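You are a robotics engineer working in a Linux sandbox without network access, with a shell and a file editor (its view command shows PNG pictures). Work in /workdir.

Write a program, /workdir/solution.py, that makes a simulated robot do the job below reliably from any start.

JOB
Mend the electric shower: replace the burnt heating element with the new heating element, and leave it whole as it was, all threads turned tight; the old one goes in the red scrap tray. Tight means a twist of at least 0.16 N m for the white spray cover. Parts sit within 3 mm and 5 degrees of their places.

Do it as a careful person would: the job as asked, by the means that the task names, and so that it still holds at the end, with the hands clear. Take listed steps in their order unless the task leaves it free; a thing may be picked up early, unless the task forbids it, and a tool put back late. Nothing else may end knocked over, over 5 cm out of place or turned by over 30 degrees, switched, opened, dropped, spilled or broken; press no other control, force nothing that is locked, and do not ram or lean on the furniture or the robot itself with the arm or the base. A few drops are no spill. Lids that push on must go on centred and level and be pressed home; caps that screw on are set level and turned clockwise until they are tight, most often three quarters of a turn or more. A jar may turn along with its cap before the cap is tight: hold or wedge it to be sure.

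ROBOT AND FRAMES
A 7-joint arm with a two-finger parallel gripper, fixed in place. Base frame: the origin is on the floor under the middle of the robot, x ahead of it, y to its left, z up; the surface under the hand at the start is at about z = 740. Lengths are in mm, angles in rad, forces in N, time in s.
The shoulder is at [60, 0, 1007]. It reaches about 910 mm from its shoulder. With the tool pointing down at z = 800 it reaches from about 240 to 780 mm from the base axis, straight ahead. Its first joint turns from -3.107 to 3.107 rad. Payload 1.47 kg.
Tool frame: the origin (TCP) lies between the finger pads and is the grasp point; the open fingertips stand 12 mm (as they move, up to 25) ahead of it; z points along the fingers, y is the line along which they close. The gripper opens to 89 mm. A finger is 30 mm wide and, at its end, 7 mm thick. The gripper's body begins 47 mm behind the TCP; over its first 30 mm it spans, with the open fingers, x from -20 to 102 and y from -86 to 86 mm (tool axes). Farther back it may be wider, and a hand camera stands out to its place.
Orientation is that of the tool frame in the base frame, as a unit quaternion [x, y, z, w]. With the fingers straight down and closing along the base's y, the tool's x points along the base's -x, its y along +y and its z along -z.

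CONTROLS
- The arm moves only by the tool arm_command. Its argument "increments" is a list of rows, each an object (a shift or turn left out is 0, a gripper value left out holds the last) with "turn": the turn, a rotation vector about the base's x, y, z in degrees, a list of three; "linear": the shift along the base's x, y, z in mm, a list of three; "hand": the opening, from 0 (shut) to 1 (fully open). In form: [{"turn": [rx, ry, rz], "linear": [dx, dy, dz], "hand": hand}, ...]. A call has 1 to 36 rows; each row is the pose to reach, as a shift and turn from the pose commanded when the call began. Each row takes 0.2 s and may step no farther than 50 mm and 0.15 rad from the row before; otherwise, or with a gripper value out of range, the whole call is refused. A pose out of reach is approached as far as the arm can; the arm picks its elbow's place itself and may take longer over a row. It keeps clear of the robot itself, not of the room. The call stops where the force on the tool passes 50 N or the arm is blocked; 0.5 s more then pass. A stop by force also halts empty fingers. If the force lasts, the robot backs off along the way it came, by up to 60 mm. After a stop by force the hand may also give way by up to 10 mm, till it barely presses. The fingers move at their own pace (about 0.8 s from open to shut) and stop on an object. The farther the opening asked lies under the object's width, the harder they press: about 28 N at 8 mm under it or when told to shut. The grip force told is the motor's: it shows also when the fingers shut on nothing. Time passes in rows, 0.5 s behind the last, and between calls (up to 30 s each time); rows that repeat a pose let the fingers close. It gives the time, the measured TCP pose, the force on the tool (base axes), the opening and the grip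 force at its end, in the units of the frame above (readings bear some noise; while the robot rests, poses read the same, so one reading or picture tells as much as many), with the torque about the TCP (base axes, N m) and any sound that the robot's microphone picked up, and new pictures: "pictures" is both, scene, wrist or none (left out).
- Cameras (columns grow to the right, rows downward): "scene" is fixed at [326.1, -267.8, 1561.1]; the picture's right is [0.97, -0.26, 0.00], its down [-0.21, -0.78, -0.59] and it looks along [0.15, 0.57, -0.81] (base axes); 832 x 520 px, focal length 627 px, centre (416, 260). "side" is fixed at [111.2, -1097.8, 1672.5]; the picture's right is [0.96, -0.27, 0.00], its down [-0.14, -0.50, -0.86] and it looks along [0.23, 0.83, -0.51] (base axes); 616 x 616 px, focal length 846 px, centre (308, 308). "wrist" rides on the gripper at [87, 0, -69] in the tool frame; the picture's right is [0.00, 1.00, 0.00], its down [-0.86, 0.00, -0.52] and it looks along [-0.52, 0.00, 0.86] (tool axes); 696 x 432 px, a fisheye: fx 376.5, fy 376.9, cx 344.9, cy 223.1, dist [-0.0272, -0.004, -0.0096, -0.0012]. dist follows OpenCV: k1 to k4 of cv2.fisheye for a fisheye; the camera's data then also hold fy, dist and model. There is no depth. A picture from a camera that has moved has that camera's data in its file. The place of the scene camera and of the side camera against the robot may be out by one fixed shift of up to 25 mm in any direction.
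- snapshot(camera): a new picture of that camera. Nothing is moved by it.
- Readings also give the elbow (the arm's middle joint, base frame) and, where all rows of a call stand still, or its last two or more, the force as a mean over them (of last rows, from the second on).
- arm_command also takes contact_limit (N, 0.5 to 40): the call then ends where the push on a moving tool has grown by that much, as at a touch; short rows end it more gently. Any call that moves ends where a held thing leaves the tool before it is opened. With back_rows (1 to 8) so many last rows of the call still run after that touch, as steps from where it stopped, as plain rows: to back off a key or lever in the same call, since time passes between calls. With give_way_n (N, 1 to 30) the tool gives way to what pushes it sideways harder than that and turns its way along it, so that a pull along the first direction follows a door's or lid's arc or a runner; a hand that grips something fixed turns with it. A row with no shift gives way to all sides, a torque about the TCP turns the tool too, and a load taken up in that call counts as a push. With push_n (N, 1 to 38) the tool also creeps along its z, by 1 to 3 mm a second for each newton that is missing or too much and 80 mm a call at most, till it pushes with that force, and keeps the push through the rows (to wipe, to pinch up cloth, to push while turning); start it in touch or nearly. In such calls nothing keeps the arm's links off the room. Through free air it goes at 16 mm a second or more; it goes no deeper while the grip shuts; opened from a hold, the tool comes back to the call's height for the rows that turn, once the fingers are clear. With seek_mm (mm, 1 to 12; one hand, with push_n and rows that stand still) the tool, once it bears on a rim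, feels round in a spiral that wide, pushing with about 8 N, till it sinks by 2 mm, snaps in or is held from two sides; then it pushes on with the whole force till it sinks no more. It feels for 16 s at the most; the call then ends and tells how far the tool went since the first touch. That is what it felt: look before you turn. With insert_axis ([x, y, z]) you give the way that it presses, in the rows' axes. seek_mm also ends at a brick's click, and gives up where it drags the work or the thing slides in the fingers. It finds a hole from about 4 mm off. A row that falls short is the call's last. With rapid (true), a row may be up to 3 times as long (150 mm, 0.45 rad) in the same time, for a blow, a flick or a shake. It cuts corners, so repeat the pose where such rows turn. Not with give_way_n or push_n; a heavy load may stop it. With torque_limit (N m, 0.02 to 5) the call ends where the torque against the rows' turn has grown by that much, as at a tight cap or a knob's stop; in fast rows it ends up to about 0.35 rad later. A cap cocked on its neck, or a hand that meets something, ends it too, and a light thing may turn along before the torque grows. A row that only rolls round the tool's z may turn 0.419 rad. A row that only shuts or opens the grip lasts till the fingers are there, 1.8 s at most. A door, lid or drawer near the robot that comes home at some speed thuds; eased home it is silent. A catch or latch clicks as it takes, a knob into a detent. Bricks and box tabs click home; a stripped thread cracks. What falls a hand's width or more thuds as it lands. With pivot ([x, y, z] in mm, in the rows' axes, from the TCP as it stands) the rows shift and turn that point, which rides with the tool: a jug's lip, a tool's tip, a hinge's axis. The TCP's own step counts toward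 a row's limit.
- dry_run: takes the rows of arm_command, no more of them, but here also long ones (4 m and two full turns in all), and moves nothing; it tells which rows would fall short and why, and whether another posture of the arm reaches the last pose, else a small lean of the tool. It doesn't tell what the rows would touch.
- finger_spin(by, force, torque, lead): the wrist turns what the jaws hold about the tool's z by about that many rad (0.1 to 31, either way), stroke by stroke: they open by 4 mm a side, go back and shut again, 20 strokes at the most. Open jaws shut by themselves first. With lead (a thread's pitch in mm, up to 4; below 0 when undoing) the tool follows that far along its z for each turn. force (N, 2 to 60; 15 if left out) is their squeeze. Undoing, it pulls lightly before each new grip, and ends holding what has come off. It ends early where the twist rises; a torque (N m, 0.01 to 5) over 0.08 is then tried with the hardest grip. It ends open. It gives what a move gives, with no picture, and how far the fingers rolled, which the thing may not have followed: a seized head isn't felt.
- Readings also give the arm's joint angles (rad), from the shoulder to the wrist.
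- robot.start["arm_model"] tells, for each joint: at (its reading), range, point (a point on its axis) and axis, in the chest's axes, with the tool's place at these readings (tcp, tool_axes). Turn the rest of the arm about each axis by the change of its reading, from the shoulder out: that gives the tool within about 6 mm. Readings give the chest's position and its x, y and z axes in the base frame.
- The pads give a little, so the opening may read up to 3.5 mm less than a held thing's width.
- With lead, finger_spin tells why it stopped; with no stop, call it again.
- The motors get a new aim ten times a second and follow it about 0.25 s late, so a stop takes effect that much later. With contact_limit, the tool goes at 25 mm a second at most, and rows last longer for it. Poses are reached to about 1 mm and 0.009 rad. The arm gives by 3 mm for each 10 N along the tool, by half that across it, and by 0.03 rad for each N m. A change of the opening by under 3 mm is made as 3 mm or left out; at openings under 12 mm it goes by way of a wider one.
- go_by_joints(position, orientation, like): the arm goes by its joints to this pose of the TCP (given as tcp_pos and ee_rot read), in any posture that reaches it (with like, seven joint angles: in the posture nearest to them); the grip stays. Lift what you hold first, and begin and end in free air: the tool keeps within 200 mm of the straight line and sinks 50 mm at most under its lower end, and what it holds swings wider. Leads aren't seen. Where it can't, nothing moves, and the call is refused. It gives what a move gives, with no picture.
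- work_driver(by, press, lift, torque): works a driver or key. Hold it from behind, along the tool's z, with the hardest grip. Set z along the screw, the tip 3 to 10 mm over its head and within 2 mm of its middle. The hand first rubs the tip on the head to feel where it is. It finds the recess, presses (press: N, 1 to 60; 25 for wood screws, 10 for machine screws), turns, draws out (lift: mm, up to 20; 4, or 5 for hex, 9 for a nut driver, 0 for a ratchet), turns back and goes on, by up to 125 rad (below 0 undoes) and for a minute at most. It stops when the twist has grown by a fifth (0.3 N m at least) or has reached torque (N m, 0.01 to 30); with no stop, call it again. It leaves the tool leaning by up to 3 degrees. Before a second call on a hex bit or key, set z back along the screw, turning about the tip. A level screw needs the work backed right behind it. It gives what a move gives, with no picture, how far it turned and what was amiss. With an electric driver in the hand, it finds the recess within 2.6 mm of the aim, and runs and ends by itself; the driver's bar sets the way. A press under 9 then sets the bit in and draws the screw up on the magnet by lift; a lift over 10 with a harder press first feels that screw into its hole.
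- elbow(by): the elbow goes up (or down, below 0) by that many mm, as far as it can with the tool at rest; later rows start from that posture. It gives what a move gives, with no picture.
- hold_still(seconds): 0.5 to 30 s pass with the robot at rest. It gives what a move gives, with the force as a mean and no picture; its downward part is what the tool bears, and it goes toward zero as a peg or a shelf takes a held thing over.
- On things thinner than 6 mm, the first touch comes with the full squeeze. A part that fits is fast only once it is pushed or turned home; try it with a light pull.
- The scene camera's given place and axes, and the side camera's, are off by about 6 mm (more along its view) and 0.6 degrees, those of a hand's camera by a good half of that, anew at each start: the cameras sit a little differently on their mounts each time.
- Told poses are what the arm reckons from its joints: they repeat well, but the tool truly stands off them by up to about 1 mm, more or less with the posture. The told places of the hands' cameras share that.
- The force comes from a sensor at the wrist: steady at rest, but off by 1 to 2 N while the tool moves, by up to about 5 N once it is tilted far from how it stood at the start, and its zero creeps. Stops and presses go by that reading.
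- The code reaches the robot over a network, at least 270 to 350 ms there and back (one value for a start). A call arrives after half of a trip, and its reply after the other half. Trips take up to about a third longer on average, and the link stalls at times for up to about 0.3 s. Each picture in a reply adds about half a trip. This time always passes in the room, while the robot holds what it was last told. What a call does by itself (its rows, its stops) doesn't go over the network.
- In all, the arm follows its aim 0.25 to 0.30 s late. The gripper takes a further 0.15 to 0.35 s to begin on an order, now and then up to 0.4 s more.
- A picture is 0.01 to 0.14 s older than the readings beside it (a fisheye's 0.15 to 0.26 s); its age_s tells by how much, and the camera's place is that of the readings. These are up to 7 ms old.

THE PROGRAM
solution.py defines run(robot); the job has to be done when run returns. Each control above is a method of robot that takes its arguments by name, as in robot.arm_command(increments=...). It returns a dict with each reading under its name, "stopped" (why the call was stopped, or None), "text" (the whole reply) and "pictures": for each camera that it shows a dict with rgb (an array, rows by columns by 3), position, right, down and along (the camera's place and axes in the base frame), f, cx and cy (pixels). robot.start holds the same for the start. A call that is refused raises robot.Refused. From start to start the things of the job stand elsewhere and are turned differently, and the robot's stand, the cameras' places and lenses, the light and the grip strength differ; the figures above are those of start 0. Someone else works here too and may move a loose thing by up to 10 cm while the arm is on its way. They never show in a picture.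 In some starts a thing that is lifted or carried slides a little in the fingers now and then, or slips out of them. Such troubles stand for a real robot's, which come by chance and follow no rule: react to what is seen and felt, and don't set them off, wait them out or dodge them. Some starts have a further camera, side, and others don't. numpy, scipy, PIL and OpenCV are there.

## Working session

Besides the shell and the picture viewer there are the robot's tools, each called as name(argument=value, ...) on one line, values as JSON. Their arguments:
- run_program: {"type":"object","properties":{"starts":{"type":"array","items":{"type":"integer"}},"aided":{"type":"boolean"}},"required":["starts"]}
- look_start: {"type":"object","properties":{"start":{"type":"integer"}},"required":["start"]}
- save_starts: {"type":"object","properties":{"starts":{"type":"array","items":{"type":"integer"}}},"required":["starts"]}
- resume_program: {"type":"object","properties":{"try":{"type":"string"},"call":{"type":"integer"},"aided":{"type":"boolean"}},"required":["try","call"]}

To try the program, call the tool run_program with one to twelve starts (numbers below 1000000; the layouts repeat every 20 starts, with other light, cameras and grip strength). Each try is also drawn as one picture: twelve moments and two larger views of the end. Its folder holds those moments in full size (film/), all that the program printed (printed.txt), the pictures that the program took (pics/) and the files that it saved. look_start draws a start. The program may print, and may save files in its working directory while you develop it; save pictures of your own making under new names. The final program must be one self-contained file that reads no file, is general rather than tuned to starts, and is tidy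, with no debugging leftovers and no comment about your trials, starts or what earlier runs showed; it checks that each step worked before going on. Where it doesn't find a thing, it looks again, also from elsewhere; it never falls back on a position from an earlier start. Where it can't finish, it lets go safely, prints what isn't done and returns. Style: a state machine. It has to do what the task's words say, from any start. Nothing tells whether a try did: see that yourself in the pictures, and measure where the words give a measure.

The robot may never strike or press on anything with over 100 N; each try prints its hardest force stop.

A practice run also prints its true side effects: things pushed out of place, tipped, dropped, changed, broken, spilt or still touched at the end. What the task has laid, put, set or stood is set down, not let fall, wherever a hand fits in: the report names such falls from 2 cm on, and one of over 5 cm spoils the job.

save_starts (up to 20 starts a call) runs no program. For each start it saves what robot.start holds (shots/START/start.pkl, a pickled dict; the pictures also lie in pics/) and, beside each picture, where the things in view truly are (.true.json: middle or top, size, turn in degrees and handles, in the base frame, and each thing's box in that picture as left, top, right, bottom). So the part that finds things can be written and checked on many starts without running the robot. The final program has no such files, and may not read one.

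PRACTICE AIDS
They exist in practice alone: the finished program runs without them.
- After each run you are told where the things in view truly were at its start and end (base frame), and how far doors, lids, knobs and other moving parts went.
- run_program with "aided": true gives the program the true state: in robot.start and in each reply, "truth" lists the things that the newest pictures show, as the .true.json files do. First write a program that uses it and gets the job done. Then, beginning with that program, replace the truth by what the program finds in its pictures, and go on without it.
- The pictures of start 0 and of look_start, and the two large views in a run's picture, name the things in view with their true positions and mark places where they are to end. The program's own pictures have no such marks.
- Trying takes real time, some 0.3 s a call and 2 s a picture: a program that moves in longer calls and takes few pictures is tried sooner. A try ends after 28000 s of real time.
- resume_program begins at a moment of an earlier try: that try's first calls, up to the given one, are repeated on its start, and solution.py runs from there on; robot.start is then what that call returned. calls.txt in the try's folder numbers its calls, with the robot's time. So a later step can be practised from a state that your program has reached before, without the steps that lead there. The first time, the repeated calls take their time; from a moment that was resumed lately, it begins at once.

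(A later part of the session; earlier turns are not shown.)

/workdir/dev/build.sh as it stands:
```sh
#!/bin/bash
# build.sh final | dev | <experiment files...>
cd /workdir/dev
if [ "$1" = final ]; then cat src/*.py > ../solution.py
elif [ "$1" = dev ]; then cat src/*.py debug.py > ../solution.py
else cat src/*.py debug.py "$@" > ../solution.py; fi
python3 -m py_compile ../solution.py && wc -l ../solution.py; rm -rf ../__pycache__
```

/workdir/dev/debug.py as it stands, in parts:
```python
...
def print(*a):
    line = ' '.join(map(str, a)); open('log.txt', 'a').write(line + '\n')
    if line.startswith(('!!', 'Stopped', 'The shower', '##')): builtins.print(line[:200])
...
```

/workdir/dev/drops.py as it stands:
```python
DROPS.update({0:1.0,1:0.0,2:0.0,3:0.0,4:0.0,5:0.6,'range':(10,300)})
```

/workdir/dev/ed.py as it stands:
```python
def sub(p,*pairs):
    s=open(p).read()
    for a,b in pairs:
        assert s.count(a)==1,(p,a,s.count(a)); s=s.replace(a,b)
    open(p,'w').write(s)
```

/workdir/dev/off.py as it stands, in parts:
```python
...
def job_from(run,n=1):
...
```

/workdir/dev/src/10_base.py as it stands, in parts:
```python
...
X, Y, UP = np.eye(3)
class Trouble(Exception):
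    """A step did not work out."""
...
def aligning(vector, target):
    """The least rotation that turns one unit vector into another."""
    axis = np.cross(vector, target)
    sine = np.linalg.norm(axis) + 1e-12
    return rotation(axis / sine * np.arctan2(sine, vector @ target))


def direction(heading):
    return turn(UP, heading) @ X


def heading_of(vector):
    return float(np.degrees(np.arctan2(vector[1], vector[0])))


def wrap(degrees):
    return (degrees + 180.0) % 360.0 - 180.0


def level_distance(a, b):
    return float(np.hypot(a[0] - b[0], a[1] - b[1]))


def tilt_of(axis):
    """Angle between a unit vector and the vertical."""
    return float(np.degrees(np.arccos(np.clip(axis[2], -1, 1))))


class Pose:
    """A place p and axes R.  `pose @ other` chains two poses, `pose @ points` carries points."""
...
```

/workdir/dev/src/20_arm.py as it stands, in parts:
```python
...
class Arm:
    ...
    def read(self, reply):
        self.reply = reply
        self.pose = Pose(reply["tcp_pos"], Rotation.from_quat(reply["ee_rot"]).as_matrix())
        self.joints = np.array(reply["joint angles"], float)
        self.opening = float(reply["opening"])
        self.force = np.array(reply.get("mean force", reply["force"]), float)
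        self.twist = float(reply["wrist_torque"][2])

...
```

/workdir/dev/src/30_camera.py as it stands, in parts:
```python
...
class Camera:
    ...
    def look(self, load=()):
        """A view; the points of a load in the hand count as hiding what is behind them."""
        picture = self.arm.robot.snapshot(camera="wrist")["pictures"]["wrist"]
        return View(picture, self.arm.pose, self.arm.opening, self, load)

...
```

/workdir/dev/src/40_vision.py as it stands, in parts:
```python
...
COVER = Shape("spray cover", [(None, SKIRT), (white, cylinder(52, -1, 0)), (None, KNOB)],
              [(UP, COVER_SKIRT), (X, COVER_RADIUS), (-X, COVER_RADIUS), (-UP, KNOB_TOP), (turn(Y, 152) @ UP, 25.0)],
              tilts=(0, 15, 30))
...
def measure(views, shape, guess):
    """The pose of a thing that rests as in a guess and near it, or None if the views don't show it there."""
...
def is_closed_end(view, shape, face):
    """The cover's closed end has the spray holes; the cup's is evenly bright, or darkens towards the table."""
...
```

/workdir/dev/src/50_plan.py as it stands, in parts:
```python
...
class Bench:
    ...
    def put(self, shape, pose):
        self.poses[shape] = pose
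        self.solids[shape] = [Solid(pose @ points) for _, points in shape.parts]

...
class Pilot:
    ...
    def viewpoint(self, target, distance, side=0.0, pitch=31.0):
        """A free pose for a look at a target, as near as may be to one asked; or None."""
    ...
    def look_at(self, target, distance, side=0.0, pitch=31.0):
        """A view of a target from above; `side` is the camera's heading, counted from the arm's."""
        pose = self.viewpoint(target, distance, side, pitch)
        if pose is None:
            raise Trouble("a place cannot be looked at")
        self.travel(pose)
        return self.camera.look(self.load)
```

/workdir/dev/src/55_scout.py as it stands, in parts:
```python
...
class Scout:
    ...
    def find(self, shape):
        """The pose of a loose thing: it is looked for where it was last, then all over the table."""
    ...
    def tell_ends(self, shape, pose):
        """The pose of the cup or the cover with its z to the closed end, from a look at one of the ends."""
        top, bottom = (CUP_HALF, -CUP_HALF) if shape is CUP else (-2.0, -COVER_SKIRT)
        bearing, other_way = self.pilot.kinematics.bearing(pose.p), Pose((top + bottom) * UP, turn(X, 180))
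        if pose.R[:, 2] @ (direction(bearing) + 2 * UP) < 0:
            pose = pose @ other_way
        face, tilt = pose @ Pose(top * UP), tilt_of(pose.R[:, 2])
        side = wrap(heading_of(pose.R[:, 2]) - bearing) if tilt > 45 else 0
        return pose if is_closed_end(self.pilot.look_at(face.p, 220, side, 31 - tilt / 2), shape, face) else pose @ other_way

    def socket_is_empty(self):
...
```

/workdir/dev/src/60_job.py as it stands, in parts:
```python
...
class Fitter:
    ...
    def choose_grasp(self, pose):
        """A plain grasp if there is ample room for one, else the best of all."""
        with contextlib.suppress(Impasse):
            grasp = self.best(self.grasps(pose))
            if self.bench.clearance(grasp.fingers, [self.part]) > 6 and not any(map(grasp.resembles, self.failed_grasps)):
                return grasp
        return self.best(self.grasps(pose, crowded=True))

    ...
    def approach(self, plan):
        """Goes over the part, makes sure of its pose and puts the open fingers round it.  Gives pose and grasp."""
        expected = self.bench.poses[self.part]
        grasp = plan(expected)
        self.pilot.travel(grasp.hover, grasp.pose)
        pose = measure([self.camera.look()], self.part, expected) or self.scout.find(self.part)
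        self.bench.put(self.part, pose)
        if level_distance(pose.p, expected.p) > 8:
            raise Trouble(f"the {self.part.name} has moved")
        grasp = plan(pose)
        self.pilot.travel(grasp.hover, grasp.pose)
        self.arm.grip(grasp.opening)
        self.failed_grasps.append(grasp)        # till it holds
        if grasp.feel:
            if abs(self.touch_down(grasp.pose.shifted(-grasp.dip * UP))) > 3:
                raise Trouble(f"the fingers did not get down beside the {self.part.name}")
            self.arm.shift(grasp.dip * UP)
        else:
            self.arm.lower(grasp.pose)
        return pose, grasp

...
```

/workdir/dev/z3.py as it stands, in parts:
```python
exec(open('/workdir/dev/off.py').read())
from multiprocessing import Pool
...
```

View /workdir/tmp/a.png

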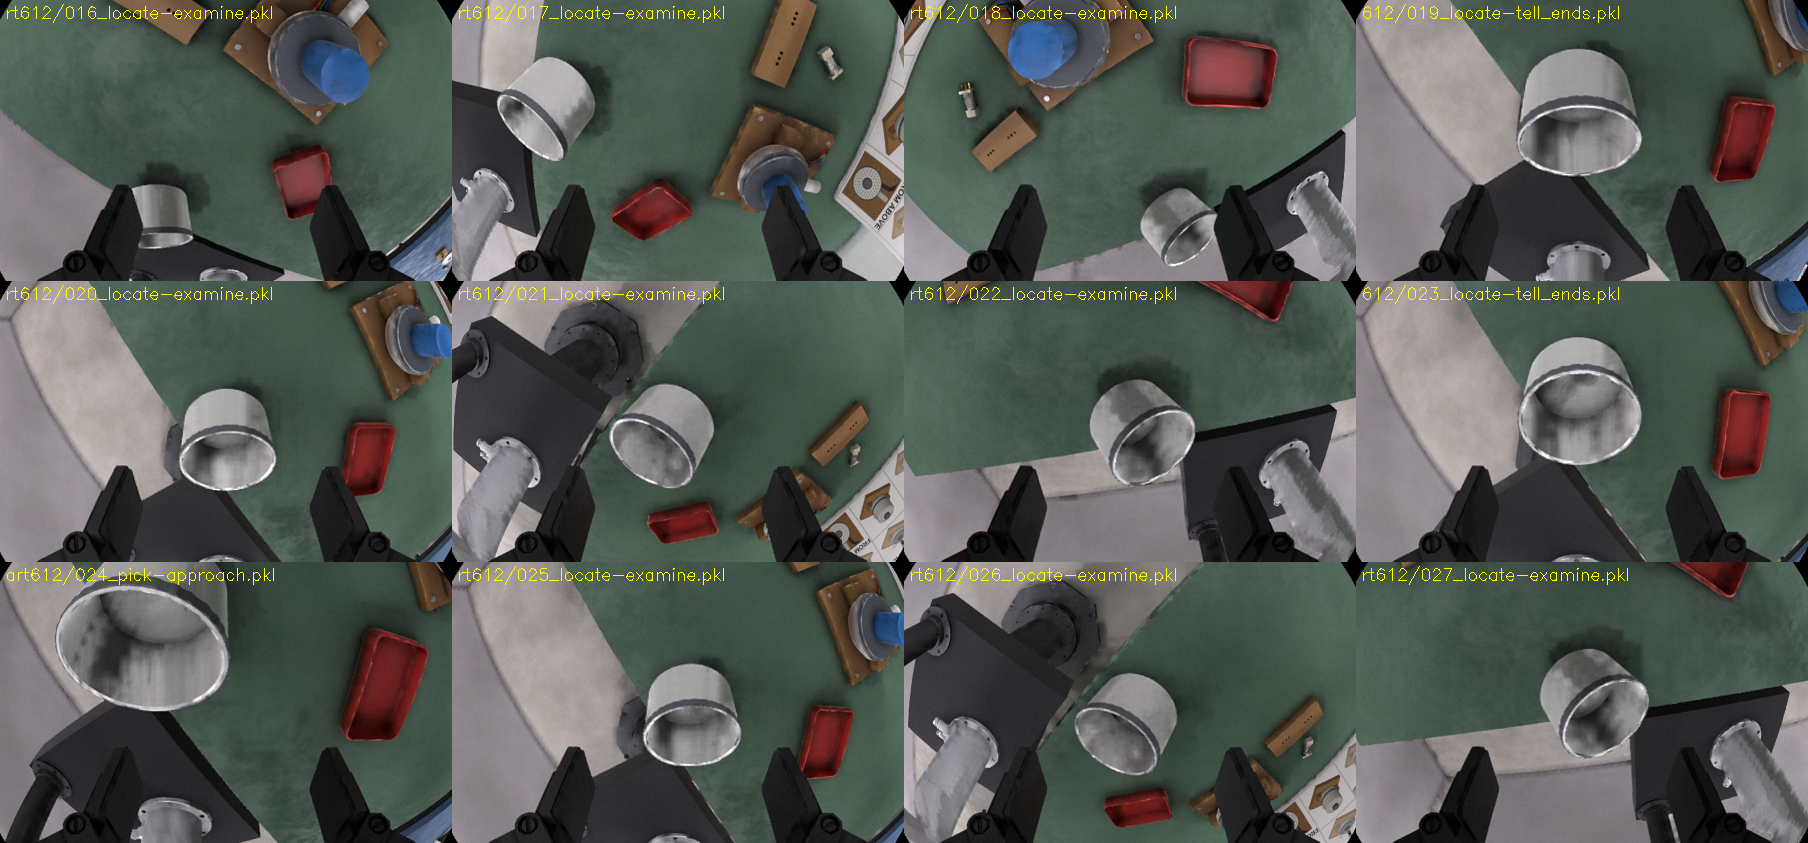

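```bash
cd /workdir/dev; python3 - <<'E'
from ed import sub
sub('src/60_job.py',
('''        pose = measure([self.camera.look()], self.part, expected) or self.scout.find(self.part)
        self.bench.put(self.part, pose)
        if level_distance(pose.p, expected.p) > 8:
            raise Trouble(f"the {self.part.name} has moved")
''','''        pose = measure([self.camera.look()], self.part, expected)
        if not pose or level_distance(pose.p, expected.p) > 8:
            pose = self.scout.find(self.part)
        if level_distance(pose.p, expected.p) > 8:
            raise Trouble(f"the {self.part.name} has moved")
        self.bench.put(self.part, pose)
'''))
E
sed -n '/## drop/,$p' ../runs/058_start615/log.txt | cut -c1-190 | head -16; cat > z10.py <<'E'
exec(open('/workdir/dev/off.py').read())
j=job_from('058_start615',2)
for s in (1,-1):
    R=aligning(UP,s*direction(-84)); pose=Pose(np.array([731,302,797.])+R@[0,0,29.5],R)
    j.bench.put(COVER,pose)
    try: g=j.choose_grasp(pose); print(s,g.pose.p,g.cost)
    except Trouble as e: print(s,e)
E
OMP_NUM_THREADS=1 python3 z10.py; python3 mont.py $(ls ../runs/058_start615/0{2[0-7]}_*.pkl ../runs/058_start615/02[0-7]_*.pkl 2>/dev/null) -c 4 -s 0.65
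```

```text
## drop 0 at [-139.  117.  270.] -> (array([150., 100.,  55.]), 90)
!! 0 park: the part has slipped from the fingers (test) | p [ 376.  463. 1012.] op 52 call 94
   q [ 1.07  0.29 -0.12  1.55  0.03  1.3   1.18] ['park', 'travel', '_drop_trace']
    : [129.0, 113.9, 1273.0] | joints allow a turn about the tool's z of: [1.92, -4.363] | 
== recover spray t=227 call 94
   release spray cover [ 375.7  462.8 1012. ] T 0.01
== locate spray t=233 call 97
   examined 19 spray cover None truth ([731.0, 302.0, 797.0], -84.0, 90) agree [0.6]
   UNWIND [452.8 444.7 993.8] [ 1.64  0.77 -1.25  1.36  0.72  1.51  0.69]
   unwound [ 0.88  0.05 -0.04  1.56  0.    1.52 -0.  ]
!! 0 locate: a place cannot be looked at | p [ 722.  294. 1006.] op 89 call 119
   q [ 0.74  0.6  -0.36  1.31 -0.13  0.83  0.69] ['locate', 'find', 'examine', '<genexpr>', '<genexpr>', 'sightings', 'tell_ends', 'look_at']
== recover spray t=276 call 119
   release spray cover [ 722.5  294.4 1006.5] T -0.02
== locate spray t=288 call 122
   examined 28 spray cover None truth ([731.0, 302.0, 797.0], -84.0, 90) agree [0.6]
1 [737.41 241.02 798.43] 1.6394563029977638
-1 there is no room for the hand with the spray cover
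```

View /workdir/tmp/a.png

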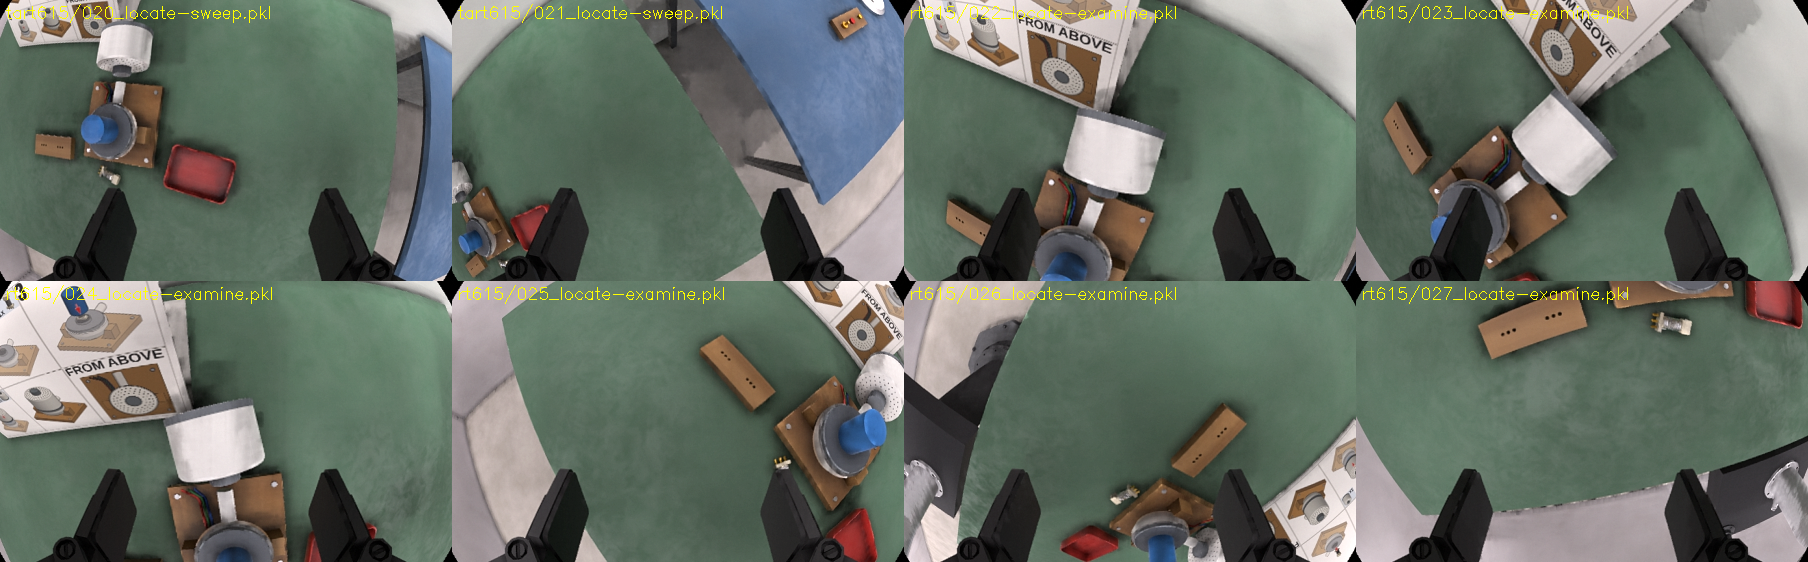

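```bash
cd /workdir/dev; python3 - <<'E'
from ed import sub
sub('src/55_scout.py',
('''        """The pose of the cup or the cover with its z to the closed end, from a look at one of the ends."""''',
 '''        """The pose of the cup or the cover with its z to the closed end, from a look at an end that can be seen."""'''),
('''        if pose.R[:, 2] @ (direction(bearing) + 2 * UP) < 0:
            pose = pose @ other_way
        face, tilt = pose @ Pose(top * UP), tilt_of(pose.R[:, 2])
        side = wrap(heading_of(pose.R[:, 2]) - bearing) if tilt > 45 else 0
        return pose if is_closed_end(self.pilot.look_at(face.p, 220, side, 31 - tilt / 2), shape, face) else pose @ other_way
''','''        for way in sorted((pose, pose @ other_way), key=lambda way: -way.R[:, 2] @ (direction(bearing) + 2 * UP)):
            face, tilt = way @ Pose(top * UP), tilt_of(way.R[:, 2])
            stand = face.p, 220, wrap(heading_of(way.R[:, 2]) - bearing) if tilt > 45 else 0, 31 - tilt / 2
            if tilt < 120 and self.pilot.viewpoint(*stand):
                return way if is_closed_end(self.pilot.look_at(*stand), shape, face) else way @ other_way
        return pose
'''))
E
sed -i 's/s\*direction(-84)/s*direction(186)/' z10.py; OMP_NUM_THREADS=1 python3 z10.py; grep -n "call 9[0-9]" ../runs/058_start61[25]/log.txt | cut -c1-120; cat exp.py | head -30
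```

```text
1 there is no room for the hand with the spray cover
-1 there is no room for the hand with the spray cover
../runs/058_start612/log.txt:16:== park spray t=230 call 92
../runs/058_start612/log.txt:18:   HEARD  thud t 232.9 call 93 [ 413.9  261.8 1010.3]
../runs/058_start612/log.txt:20:!! 0 park: the part has slipped from the fingers (test) | p [ 414.  262. 1010.] op 52 ca
../runs/058_start612/log.txt:23:== recover spray t=233 call 95
../runs/058_start612/log.txt:25:== locate spray t=239 call 98
../runs/058_start615/log.txt:16:== park spray t=224 call 91
../runs/058_start615/log.txt:18:   HEARD  thud t 227.0 call 92 [ 375.7  462.8 1012. ]
../runs/058_start615/log.txt:20:!! 0 park: the part has slipped from the fingers (test) | p [ 376.  463. 1012.] op 52 ca
../runs/058_start615/log.txt:23:== recover spray t=227 call 94
../runs/058_start615/log.txt:25:== locate spray t=233 call 97
_LAID = {}
_pit = Fitter.pitches
def _pitches(self):
    if self.step in (0, 1) and not _LAID.get(self.step): return [59.0 if self.step == 0 else 55.0]
    return _pit(self)
Fitter.pitches = _pitches
_wrap(Fitter, 'release', after=lambda r, self: _LAID.__setitem__(self.step, True))
_te = Scout.tell_ends
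def _tell(self, shape, pose):
    r = _te(self, shape, pose)
    if shape is CUP and not _LAID.get('lied'):
        _LAID['lied'] = True; print('## lied'); return r @ Pose(0 * UP, turn(X, 180))
    return r
Scout.tell_ends = _tell
```

```bash
cd /workdir/dev; ./build.sh drops.py
```

```text
1868 ../solution.py
```

run_program(starts=[612,616,617,618,619,611], aided=true)

```text
start 612: the program ran to its end; ended at 860 s after 337 calls; force stops 0; side effects: shower cover on the floor; picture: runs/059_start612/film.png
truly, at the start (base frame, mm): new heating element middle [599.0, 438.0, 749.0], turned -119.0 degrees; white spray cover middle [570.0, 250.0, 850.0], turned -90.0 degrees; red scrap tray top [417.0, 95.0, 744.0], turned -122.0 degrees; red scrap tray middle [417.0, 95.0, 754.0], turned -122.0 degrees
truly, at the end (base frame, mm): new heating element middle [599.0, 438.0, 749.0], turned -119.0 degrees; blue chamber cup middle [570.0, 250.0, 841.0], turned -90.0 degrees; white spray cover middle [-163.0, 1370.0, 56.0], turned -127.0 degrees; red scrap tray top [417.0, 95.0, 744.0], turned -122.0 degrees; element board middle [510.0, 440.0, 749.0], turned -90.0 degrees; leaflet middle [849.0, 430.0, 873.0], turned -82.0 degrees; red scrap tray middle [417.0, 95.0, 754.0], turned -122.0 degrees
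## drop 0 at [-111.    9.  270.] -> (array([-532.,  313., -683.]), 90)
!! 0 park: the part has slipped from the fingers (test) | p [ 403.  263. 1010.] op 52 call 92
!! 0 locate: the spray cover was not found | p [ 570.  331. 1010.] op 89 call 154
!! 0 locate: the spray cover was not found | p [ 572.  328. 1010.] op 89 call 213
!! 0 locate: the spray cover was not found | p [ 573.  328. 1009.] op 89 call 275
!! 0 locate: the spray cover was not found | p [ 572.  328. 1010.] op 89 call 334
Stopped: the spray cover was not found.  Not done: taking the spray cover off; taking the blue cup off; putting the burnt heating element into the scrap tray; plugging the new heating element in; putt

start 616: the program ran to its end; ended at 880 s after 337 calls; force stops 0; side effects: shower cover on the floor; picture: runs/059_start616/film.png
truly, at the start (base frame, mm): new heating element middle [437.0, 349.0, 749.0], turned -108.0 degrees; white spray cover middle [570.0, 250.0, 850.0], turned -90.0 degrees; red scrap tray top [505.0, 56.0, 744.0], turned -119.0 degrees; red scrap tray middle [505.0, 56.0, 754.0], turned -119.0 degrees
truly, at the end (base frame, mm): new heating element middle [437.0, 349.0, 749.0], turned -108.0 degrees; blue chamber cup middle [570.0, 250.0, 841.0], turned -90.0 degrees; white spray cover middle [41.0, -400.0, 48.0], turned -159.0 degrees; red scrap tray top [515.0, 60.0, 744.0], turned -120.0 degrees; element board middle [510.0, 440.0, 749.0], turned -90.0 degrees; red scrap tray middle [515.0, 60.0, 754.0], turned -120.0 degrees; leaflet middle [867.0, 526.0, 873.0], turned -94.0 degrees
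## drop 0 at [ -81. -208.  270.] -> (array([-545., -680., -685.]), 143)
!! 0 park: the part has slipped from the fingers (test) | p [ 460.  -26. 1010.] op 52 call 94
!! 0 locate: the spray cover was not found | p [ 570.  328. 1021.] op 89 call 154
!! 0 locate: the spray cover was not found | p [ 571.  331. 1021.] op 89 call 211
!! 0 locate: the spray cover was not found | p [ 568.  331. 1020.] op 89 call 277
!! 0 locate: the spray cover was not found | p [ 573.  328. 1020.] op 89 call 334
Stopped: the spray cover was not found.  Not done: taking the spray cover off; taking the blue cup off; putting the burnt heating element into the scrap tray; plugging the new heating element in; putt

start 617: the program ran to its end; ended at 870 s after 383 calls; force stops 0; side effects: none; picture: runs/059_start617/film.png
truly, at the start (base frame, mm): new heating element middle [457.0, 364.0, 749.0], turned -32.0 degrees; white spray cover middle [570.0, 350.0, 850.0], turned -90.0 degrees; red scrap tray top [580.0, 101.0, 744.0], turned -57.0 degrees
truly, at the end (base frame, mm): new heating element middle [570.0, 350.0, 838.0], turned 90.0 degrees; white spray cover middle [570.0, 350.0, 850.0], turned 87.0 degrees; burnt heating element middle [586.0, 97.0, 753.0], turned 36.0 degrees; red scrap tray top [580.0, 101.0, 744.0], turned -57.0 degrees; element board middle [510.0, 540.0, 749.0], turned -90.0 degrees; red scrap tray middle [580.0, 101.0, 754.0], turned -57.0 degrees; leaflet middle [788.0, 628.0, 873.0], turned -78.0 degrees
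## drop 0 at [ -50. -107.  270.] -> (array([-267., -486.,   56.]), 90)
!! 0 park: the part has slipped from the fingers (test) | p [ 487.  172. 1010.] op 52 call 96
!! 0 park: the part has slipped from the fingers | p [341. -83. 988.] op 0 call 128
## drop 5 at [-328. -523.  242.] -> (array([-301., -546.,   46.]), 0)
!! 5 set_on: the part has slipped from the fingers (test) | p [ 263. -140. 1015.] op 52 call 294
The shower is mended.

start 618: the program ran to its end; ended at 905 s after 401 calls; force stops 0; side effects: none; picture: runs/059_start618/film.png
truly, at the start (base frame, mm): new heating element middle [435.0, 387.0, 749.0], turned -11.0 degrees; white spray cover middle [570.0, 250.0, 850.0], turned -90.0 degrees; red scrap tray top [471.0, 55.0, 744.0], turned -100.0 degrees
truly, at the end (base frame, mm): new heating element middle [570.0, 250.0, 838.0], turned 90.0 degrees; white spray cover middle [570.0, 250.0, 850.0], turned 112.0 degrees; burnt heating element middle [470.0, 45.0, 753.0], turned -6.0 degrees; red scrap tray top [473.0, 55.0, 744.0], turned -100.0 degrees; element board middle [510.0, 440.0, 749.0], turned -90.0 degrees; red scrap tray middle [473.0, 55.0, 754.0], turned -100.0 degrees; leaflet middle [771.0, 449.0, 873.0], turned -82.0 degrees
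## drop 0 at [ -78. -172.  270.] -> (array([-209., -303.,   48.]), 176)
!! 0 park: the part has slipped from the fingers (test) | p [ 462.    8. 1010.] op 51 call 98
!! 0 park: the part has slipped from the fingers | p [ 392. -100.  910.] op 0 call 126
!! 0 pick: the part has slipped from the fingers | p [ 415. -121.  886.] op 0 call 147
The shower is mended.

start 619: the program ran to its end; ended at 763 s after 339 calls; force stops 0; side effects: none; picture: runs/059_start619/film.png
truly, at the start (base frame, mm): new heating element middle [464.0, 341.0, 749.0], turned -61.0 degrees; white spray cover middle [570.0, 250.0, 850.0], turned -90.0 degrees; red scrap tray top [425.0, 50.0, 744.0], turned -110.0 degrees; element board middle [510.0, 440.0, 749.0], turned -90.0 degrees; red scrap tray middle [425.0, 50.0, 754.0], turned -110.0 degrees
truly, at the end (base frame, mm): new heating element middle [570.0, 250.0, 838.0], turned 92.0 degrees; white spray cover middle [570.0, 250.0, 850.0], turned 80.0 degrees; burnt heating element middle [429.0, 57.0, 753.0], turned 159.0 degrees; red scrap tray top [425.0, 50.0, 744.0], turned -110.0 degrees; element board middle [510.0, 440.0, 749.0], turned -90.0 degrees; red scrap tray middle [425.0, 50.0, 754.0], turned -110.0 degrees; leaflet middle [808.0, 478.0, 873.0], turned -79.0 degrees
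## drop 0 at [  7. -60. 269.] -> (array([  51., -521.,   47.]), 0)
!! 0 park: the part has slipped from the fingers (test) | p [ 585.  130. 1010.] op 52 call 93
!! 3 pick: the grip missed the new heating element | p [446. 331. 770.] op 0 call 173
The shower is mended.

start 611: the program ran to its end; ended at 879 s after 375 calls; force stops 0; side effects: none; picture: runs/059_start611/film.png
truly, at the start (base frame, mm): new heating element middle [444.0, 453.0, 749.0], turned 71.0 degrees; white spray cover middle [570.0, 300.0, 850.0], turned -90.0 degrees; red scrap tray top [461.0, 107.0, 744.0], turned -122.0 degrees
truly, at the end (base frame, mm): new heating element middle [570.0, 300.0, 838.0], turned 90.0 degrees; white spray cover middle [570.0, 300.0, 850.0], turned -160.0 degrees; burnt heating element middle [468.0, 116.0, 753.0], turned 148.0 degrees; red scrap tray top [461.0, 107.0, 744.0], turned -122.0 degrees; element board middle [510.0, 490.0, 749.0], turned -90.0 degrees; red scrap tray middle [461.0, 107.0, 754.0], turned -122.0 degrees; leaflet middle [831.0, 429.0, 873.0], turned -83.0 degrees
## drop 0 at [-57. -17. 270.] -> (array([-313.,  -87.,   49.]), 152)
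!! 0 park: the part has slipped from the fingers (test) | p [ 455.  265. 1011.] op 52 call 96
The shower is mended.
```

```bash
cd /workdir/dev; cat > z11.py <<'E'
import re,glob,os
tot=0; rows=[]
for f in sorted(glob.glob('/workdir/runs/0*/log.txt')):
    run=f.split('/')[-2]
    if int(run[:3])<36: continue
    L=open(f).read().splitlines()
    if any(l.startswith('##') for l in L): continue
    tot+=1
    sh=next((l for l in L if l.startswith('   shower')),None)
    if not sh: continue
    sy=float(re.findall(r'-?\d+\.?\d*',sh)[1])
    for i,l in enumerate(L):
        if re.match(r'!! [05] .*slipped',l):
            heard=[x for x in L[max(0,i-4):i] if 'HEARD' in x]
            st=next(x for x in L[i::-1] if x.startswith('=='))
            ex=next((x for x in L[i:] if 'examined' in x and 'None' not in x),'')
            p=[float(x) for x in re.findall(r'-?\d+\.?\d*',l.split('| p')[1])[:4]]
            q=re.findall(r'-?\d+\.?\d*',ex.split(' at ')[1])[:4] if ex else None
            print(run[:3],run[9:],l[3:12],st.split()[3],'hand',(p[0]-570,round(p[1]-sy),p[2]-740),'op',p[3],'thud' if heard else '-', q and (round(float(q[0])-570),round(float(q[1])-sy),round(float(q[2])-740),q[3]), 'OK' if 'mended' in L[-1] else 'FAIL')
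print(tot)
E
python3 z11.py
```

```text
037 10 0 park: t t=237 hand (-44.0, 5, 270.0) op 0.0 - None OK
037 15 0 park: t t=229 hand (-25.0, 22, 270.0) op 0.0 - None OK
037 15 5 pick: t t=549 hand (-250.0, 212, 145.0) op 0.0 - None OK
044 424 5 set_on: t=546 hand (1.0, 3, 253.0) op 22.0 - (0, 2, 116, '0.3') OK
053 563 0 park: t t=235 hand (-54.0, 34, 271.0) op 0.0 - (0, 4, 116, '0.1') OK
054 569 5 pick: t t=565 hand (-150.0, -217, 144.0) op 29.0 - (-142, -244, 47, '0.0') OK
054 575 0 park: t t=237 hand (-18.0, 13, 270.0) op 0.0 - (15, 16, 109, '15.6') OK
057 577 0 park: t t=224 hand (-40.0, -89, 270.0) op 2.0 - (0, -4, 116, '0.2') OK
057 577 5 set_on: t=604 hand (-151.0, -324, 154.0) op 0.0 - (-156, -304, 47, '0.0') OK
057 577 5 pick: t t=621 hand (-156.0, -304, 145.0) op 28.0 - (-185, -315, 48, '0.0') OK
057 595 5 set_on: t=550 hand (0.0, -1, 226.0) op 29.0 - (0, -1, 115, '0.2') OK
057 598 0 park: t t=240 hand (-14.0, -30, 271.0) op 0.0 - (0, 1, 115, '0.1') OK
77
```

```bash
cd /workdir/dev; ./build.sh final; diff final_v2.py ../solution.py; cp ../solution.py final_v3.py
```

```text
1748 ../solution.py
623,624c623,624
< def dark_dots(view):
<     """Middles of the small dark dots on a light ground, in pixels."""
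---
> def dark_dots(view, contrast=0.12):
>     """Middles of the small dots that are darker than their ground by that share, in pixels."""
628c628
<     labels, _ = ndimage.label(depth > 0.12)
---
>     labels, _ = ndimage.label(depth > contrast)
631,632c631,632
<         weight = np.where(labels[window] == label, depth[window] - 0.1, 0)
<         if max(weight.shape) <= 15 and (weight > 0).sum() >= 4 and weight.max() > 0.08:
---
>         weight = np.where(labels[window] == label, depth[window] - 0.83 * contrast, 0)
>         if max(weight.shape) <= 15 and (weight > 0).sum() >= 4 and weight.max() > 0.67 * contrast:
638,639c638,639
< def pair_holes(view, dots, pose, within):
<     """The dots that lie within so many mm of a spray hole, and those holes."""
---
> def nearest_holes(view, dots, pose):
>     """For each dot: how many mm it lies from the nearest spray hole, and that hole."""
641,642c641
<     close = gaps.min(1) * np.linalg.norm(pose.p - view.eye.p) / view.focal[0] < within
<     return dots[close], SPRAY_HOLES[gaps.argmin(1)[close]]
---
>     return gaps.min(1) * np.linalg.norm(pose.p - view.eye.p) / view.focal[0], SPRAY_HOLES[gaps.argmin(1)]
647c646
<     dots = dark_dots(view)
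---
>     dots = dark_dots(view, contrast=0.07)
652c651
<     shifts = np.array(list(itertools.product(np.arange(-14, 15.0), np.arange(-14, 15.0), [0])))
---
>     shifts = np.array(list(itertools.product(np.arange(-24, 25.0), np.arange(-24, 25.0), [0])))
661,662d659
<     pose = max((pose @ Pose(0 * UP, turn(UP, angle)) for angle in np.arange(0, 180, 1.0)),
<                key=lambda turned: len(pair_holes(view, dots, turned, 1.6)[0]))
665,666c662,667
<         pixels, holes = pair_holes(view, dots, pose, within)
<         if len(pixels) < max(16, 0.55 * len(dots)):
---
>         pose = max((pose @ Pose(0 * UP, turn(UP, angle)) for angle in np.arange(0, 180, 1.0)),
>                    key=lambda turned: np.exp(-3 * (nearest_holes(view, dots, turned)[0] / within) ** 2).sum())
>         gaps, holes = nearest_holes(view, dots, pose)
>         pixels, holes = dots[gaps < within], holes[gaps < within]
>         among_holes = np.abs(np.linalg.norm(view.hit(dots, pose), axis=1) - radii[1]) < 12
>         if len(pixels) < max(16, 0.6 * among_holes.sum()):
792c793,794
<         found = fit_cover(view, guess, level=False)
---
>         fits = [fit_cover(view, Pose(guess.p, turn(hand.R[:, 1], tilt) @ guess.R), level=False) for tilt in (0, -8, 8)]
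>         found = max(filter(None, fits), key=lambda fit: len(fit[1]), default=None)
813c815
<     return pose @ Pose(-4 * UP) if agreement[0] > 0.3 else None
---
>     return pose @ Pose(-4 * UP) if agreement[0] > 0.22 else None
818c820
<     dots = view.hit(dark_dots(view), socket)
---
>     dots = view.hit(dark_dots(view, contrast=0.09), socket)
1125c1127
<         """The pose of the cup or the cover with its z to the closed end, from a look at one of the ends."""
---
>         """The pose of the cup or the cover with its z to the closed end, from a look at an end that can be seen."""
1128,1132c1130,1135
<         if pose.R[:, 2] @ (direction(bearing) + 2 * UP) < 0:
<             pose = pose @ other_way
<         face, tilt = pose @ Pose(top * UP), tilt_of(pose.R[:, 2])
<         side = wrap(heading_of(pose.R[:, 2]) - bearing) if tilt > 45 else 0
<         return pose if is_closed_end(self.pilot.look_at(face.p, 220, side, 31 - tilt / 2), shape, face) else pose @ other_way
---
>         for way in sorted((pose, pose @ other_way), key=lambda way: -way.R[:, 2] @ (direction(bearing) + 2 * UP)):
>             face, tilt = way @ Pose(top * UP), tilt_of(way.R[:, 2])
>             stand = face.p, 220, wrap(heading_of(way.R[:, 2]) - bearing) if tilt > 45 else 0, 31 - tilt / 2
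>             if tilt < 120 and self.pilot.viewpoint(*stand):
>                 return way if is_closed_end(self.pilot.look_at(*stand), shape, face) else way @ other_way
>         return pose
1330,1331c1333,1335
<         pose = measure([self.camera.look()], self.part, expected) or self.scout.find(self.part)
<         self.bench.put(self.part, pose)
---
>         pose = measure([self.camera.look()], self.part, expected)
>         if not pose or level_distance(pose.p, expected.p) > 8:
>             pose = self.scout.find(self.part)
1333a1338
>         self.bench.put(self.part, pose)
```

run_program(starts=[620,621,622,623,624,625,626,627,628,629])

```text
start 620: the program ran to its end; ended at 831 s after 368 calls; force stops 0; side effects: none; picture: runs/060_start620/film.png
truly, at the start (base frame, mm): new heating element middle [483.0, 226.0, 754.0], turned -98.0 degrees; white spray cover middle [570.0, 150.0, 850.0], turned -90.0 degrees; red scrap tray top [458.0, 16.0, 744.0], turned -60.0 degrees; red scrap tray middle [458.0, 16.0, 754.0], turned -60.0 degrees
truly, at the end (base frame, mm): new heating element middle [570.0, 150.0, 838.0], turned 88.0 degrees; white spray cover middle [570.0, 150.0, 850.0], turned 170.0 degrees; burnt heating element middle [461.0, 9.0, 753.0], turned 29.0 degrees; red scrap tray top [458.0, 16.0, 744.0], turned -60.0 degrees; red scrap tray middle [458.0, 16.0, 754.0], turned -60.0 degrees; element board middle [510.0, 340.0, 749.0], turned -90.0 degrees; leaflet middle [778.0, 399.0, 873.0], turned -81.0 degrees
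The shower is mended.

start 621: the program ran to its end; ended at 698 s after 311 calls; force stops 0; side effects: none; picture: runs/060_start621/film.png
truly, at the start (base frame, mm): new heating element middle [618.0, 488.0, 749.0], turned 41.0 degrees; white spray cover middle [570.0, 350.0, 850.0], turned -90.0 degrees; red scrap tray top [441.0, 206.0, 744.0], turned -123.0 degrees
truly, at the end (base frame, mm): new heating element middle [570.0, 350.0, 838.0], turned 90.0 degrees; white spray cover middle [570.0, 350.0, 850.0], turned 151.0 degrees; burnt heating element middle [445.0, 217.0, 753.0], turned 145.0 degrees; red scrap tray top [441.0, 206.0, 744.0], turned -123.0 degrees; red scrap tray middle [441.0, 206.0, 754.0], turned -123.0 degrees; element board middle [510.0, 540.0, 749.0], turned -90.0 degrees; leaflet middle [813.0, 429.0, 873.0], turned -85.0 degrees
The shower is mended.

start 622: the program ran to its end; ended at 728 s after 309 calls; force stops 0; side effects: none; picture: runs/060_start622/film.png
truly, at the start (base frame, mm): new heating element middle [470.0, 303.0, 749.0], turned -178.0 degrees; white spray cover middle [570.0, 250.0, 850.0], turned -90.0 degrees; red scrap tray top [484.0, 68.0, 744.0], turned -55.0 degrees; red scrap tray middle [484.0, 68.0, 754.0], turned -55.0 degrees
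truly, at the end (base frame, mm): new heating element middle [570.0, 250.0, 838.0], turned 92.0 degrees; white spray cover middle [570.0, 250.0, 850.0], turned 155.0 degrees; burnt heating element middle [489.0, 65.0, 753.0], turned 36.0 degrees; red scrap tray top [484.0, 68.0, 744.0], turned -55.0 degrees; red scrap tray middle [484.0, 68.0, 754.0], turned -55.0 degrees; element board middle [510.0, 440.0, 749.0], turned -90.0 degrees; leaflet middle [843.0, 412.0, 873.0], turned -79.0 degrees
The shower is mended.

start 623: the program ran to its end; ended at 705 s after 311 calls; force stops 0; side effects: none; picture: runs/060_start623/film.png
truly, at the start (base frame, mm): new heating element middle [578.0, 621.0, 749.0], turned 125.0 degrees; white spray cover middle [570.0, 400.0, 850.0], turned -90.0 degrees; red scrap tray top [397.0, 313.0, 744.0], turned -105.0 degrees; red scrap tray middle [397.0, 313.0, 754.0], turned -105.0 degrees
truly, at the end (base frame, mm): new heating element middle [570.0, 400.0, 838.0], turned 90.0 degrees; white spray cover middle [570.0, 400.0, 850.0], turned 152.0 degrees; burnt heating element middle [401.0, 317.0, 753.0], turned 164.0 degrees; red scrap tray top [397.0, 313.0, 744.0], turned -105.0 degrees; red scrap tray middle [397.0, 313.0, 754.0], turned -105.0 degrees; element board middle [510.0, 590.0, 749.0], turned -90.0 degrees; leaflet middle [829.0, 517.0, 873.0], turned -85.0 degrees
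The shower is mended.

start 624: the program ran to its end; ended at 747 s after 328 calls; force stops 0; side effects: none; picture: runs/060_start624/film.png
truly, at the start (base frame, mm): new heating element middle [449.0, -140.0, 749.0], turned 102.0 degrees; white spray cover middle [570.0, -350.0, 850.0], turned -90.0 degrees; red scrap tray top [448.0, -526.0, 744.0], turned -101.0 degrees; element board middle [510.0, -160.0, 749.0], turned -90.0 degrees
truly, at the end (base frame, mm): new heating element middle [570.0, -350.0, 838.0], turned 90.0 degrees; white spray cover middle [570.0, -350.0, 850.0], turned -177.0 degrees; burnt heating element middle [451.0, -516.0, 753.0], turned 168.0 degrees; red scrap tray top [448.0, -526.0, 744.0], turned -101.0 degrees; element board middle [510.0, -160.0, 749.0], turned -90.0 degrees; red scrap tray middle [448.0, -526.0, 754.0], turned -101.0 degrees; leaflet middle [763.0, -21.0, 873.0], turned -96.0 degrees
The shower is mended.

start 625: the program ran to its end; ended at 802 s after 342 calls; force stops 0; side effects: none; picture: runs/060_start625/film.png
truly, at the start (base frame, mm): new heating element middle [432.0, 463.0, 749.0], turned 164.0 degrees; white spray cover middle [570.0, 250.0, 850.0], turned -90.0 degrees; red scrap tray top [531.0, -6.0, 744.0], turned -58.0 degrees; red scrap tray middle [531.0, -6.0, 754.0], turned -58.0 degrees
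truly, at the end (base frame, mm): new heating element middle [570.0, 250.0, 838.0], turned 89.0 degrees; white spray cover middle [570.0, 250.0, 850.0], turned 146.0 degrees; burnt heating element middle [534.0, -11.0, 753.0], turned 28.0 degrees; red scrap tray top [531.0, -6.0, 744.0], turned -58.0 degrees; element board middle [510.0, 440.0, 749.0], turned -90.0 degrees; red scrap tray middle [531.0, -6.0, 754.0], turned -58.0 degrees; leaflet middle [818.0, 508.0, 873.0], turned -97.0 degrees
The shower is mended.

start 626: the program ran to its end; ended at 646 s after 290 calls; force stops 0; side effects: none; picture: runs/060_start626/film.png
truly, at the start (base frame, mm): new heating element middle [434.0, 400.0, 749.0], turned -102.0 degrees; white spray cover middle [570.0, 250.0, 850.0], turned -90.0 degrees; red scrap tray top [527.0, 59.0, 744.0], turned -125.0 degrees; element board middle [510.0, 440.0, 749.0], turned -90.0 degrees
truly, at the end (base frame, mm): new heating element middle [570.0, 250.0, 838.0], turned 91.0 degrees; white spray cover middle [570.0, 250.0, 850.0], turned 160.0 degrees; burnt heating element middle [521.0, 51.0, 753.0], turned -35.0 degrees; red scrap tray top [527.0, 59.0, 744.0], turned -125.0 degrees; red scrap tray middle [527.0, 59.0, 754.0], turned -125.0 degrees; element board middle [510.0, 440.0, 749.0], turned -90.0 degrees; leaflet middle [853.0, 424.0, 873.0], turned -91.0 degrees
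The shower is mended.

start 627: the program ran to its end; ended at 735 s after 312 calls; force stops 0; side effects: none; picture: runs/060_start627/film.png
truly, at the start (base frame, mm): new heating element middle [618.0, 399.0, 749.0], turned 88.0 degrees; white spray cover middle [570.0, 300.0, 850.0], turned -90.0 degrees; red scrap tray top [559.0, 86.0, 744.0], turned -123.0 degrees
truly, at the end (base frame, mm): new heating element middle [570.0, 300.0, 838.0], turned 91.0 degrees; white spray cover middle [570.0, 300.0, 850.0], turned 154.0 degrees; burnt heating element middle [559.0, 80.0, 753.0], turned -30.0 degrees; red scrap tray top [559.0, 86.0, 744.0], turned -123.0 degrees; element board middle [510.0, 490.0, 749.0], turned -90.0 degrees; red scrap tray middle [559.0, 86.0, 754.0], turned -123.0 degrees; leaflet middle [809.0, 599.0, 873.0], turned -81.0 degrees
The shower is mended.

start 628: the program ran to its end; ended at 721 s after 312 calls; force stops 0; side effects: none; picture: runs/060_start628/film.png
truly, at the start (base frame, mm): new heating element middle [472.0, 357.0, 749.0], turned 151.0 degrees; white spray cover middle [570.0, 350.0, 850.0], turned -90.0 degrees; red scrap tray top [593.0, 170.0, 744.0], turned -79.0 degrees
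truly, at the end (base frame, mm): new heating element middle [570.0, 350.0, 838.0], turned 90.0 degrees; white spray cover middle [570.0, 350.0, 850.0], turned 136.0 degrees; burnt heating element middle [594.0, 163.0, 753.0], turned 10.0 degrees; red scrap tray top [593.0, 171.0, 744.0], turned -79.0 degrees; red scrap tray middle [593.0, 171.0, 754.0], turned -79.0 degrees; element board middle [510.0, 540.0, 749.0], turned -90.0 degrees; leaflet middle [827.0, 621.0, 873.0], turned -80.0 degrees
The shower is mended.

start 629: the program ran to its end; ended at 697 s after 302 calls; force stops 0; side effects: none; picture: runs/060_start629/film.png
truly, at the start (base frame, mm): new heating element middle [541.0, 152.0, 749.0], turned 85.0 degrees; white spray cover middle [570.0, 50.0, 850.0], turned -90.0 degrees; red scrap tray top [626.0, -150.0, 744.0], turned -75.0 degrees
truly, at the end (base frame, mm): new heating element middle [570.0, 50.0, 838.0], turned 90.0 degrees; white spray cover middle [570.0, 50.0, 850.0], turned 0.0 degrees; burnt heating element middle [626.0, -156.0, 753.0], turned 11.0 degrees; red scrap tray top [625.0, -150.0, 744.0], turned -75.0 degrees; element board middle [510.0, 240.0, 749.0], turned -90.0 degrees; red scrap tray middle [625.0, -150.0, 754.0], turned -75.0 degrees; leaflet middle [785.0, 385.0, 873.0], turned -91.0 degrees
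The shower is mended.
```

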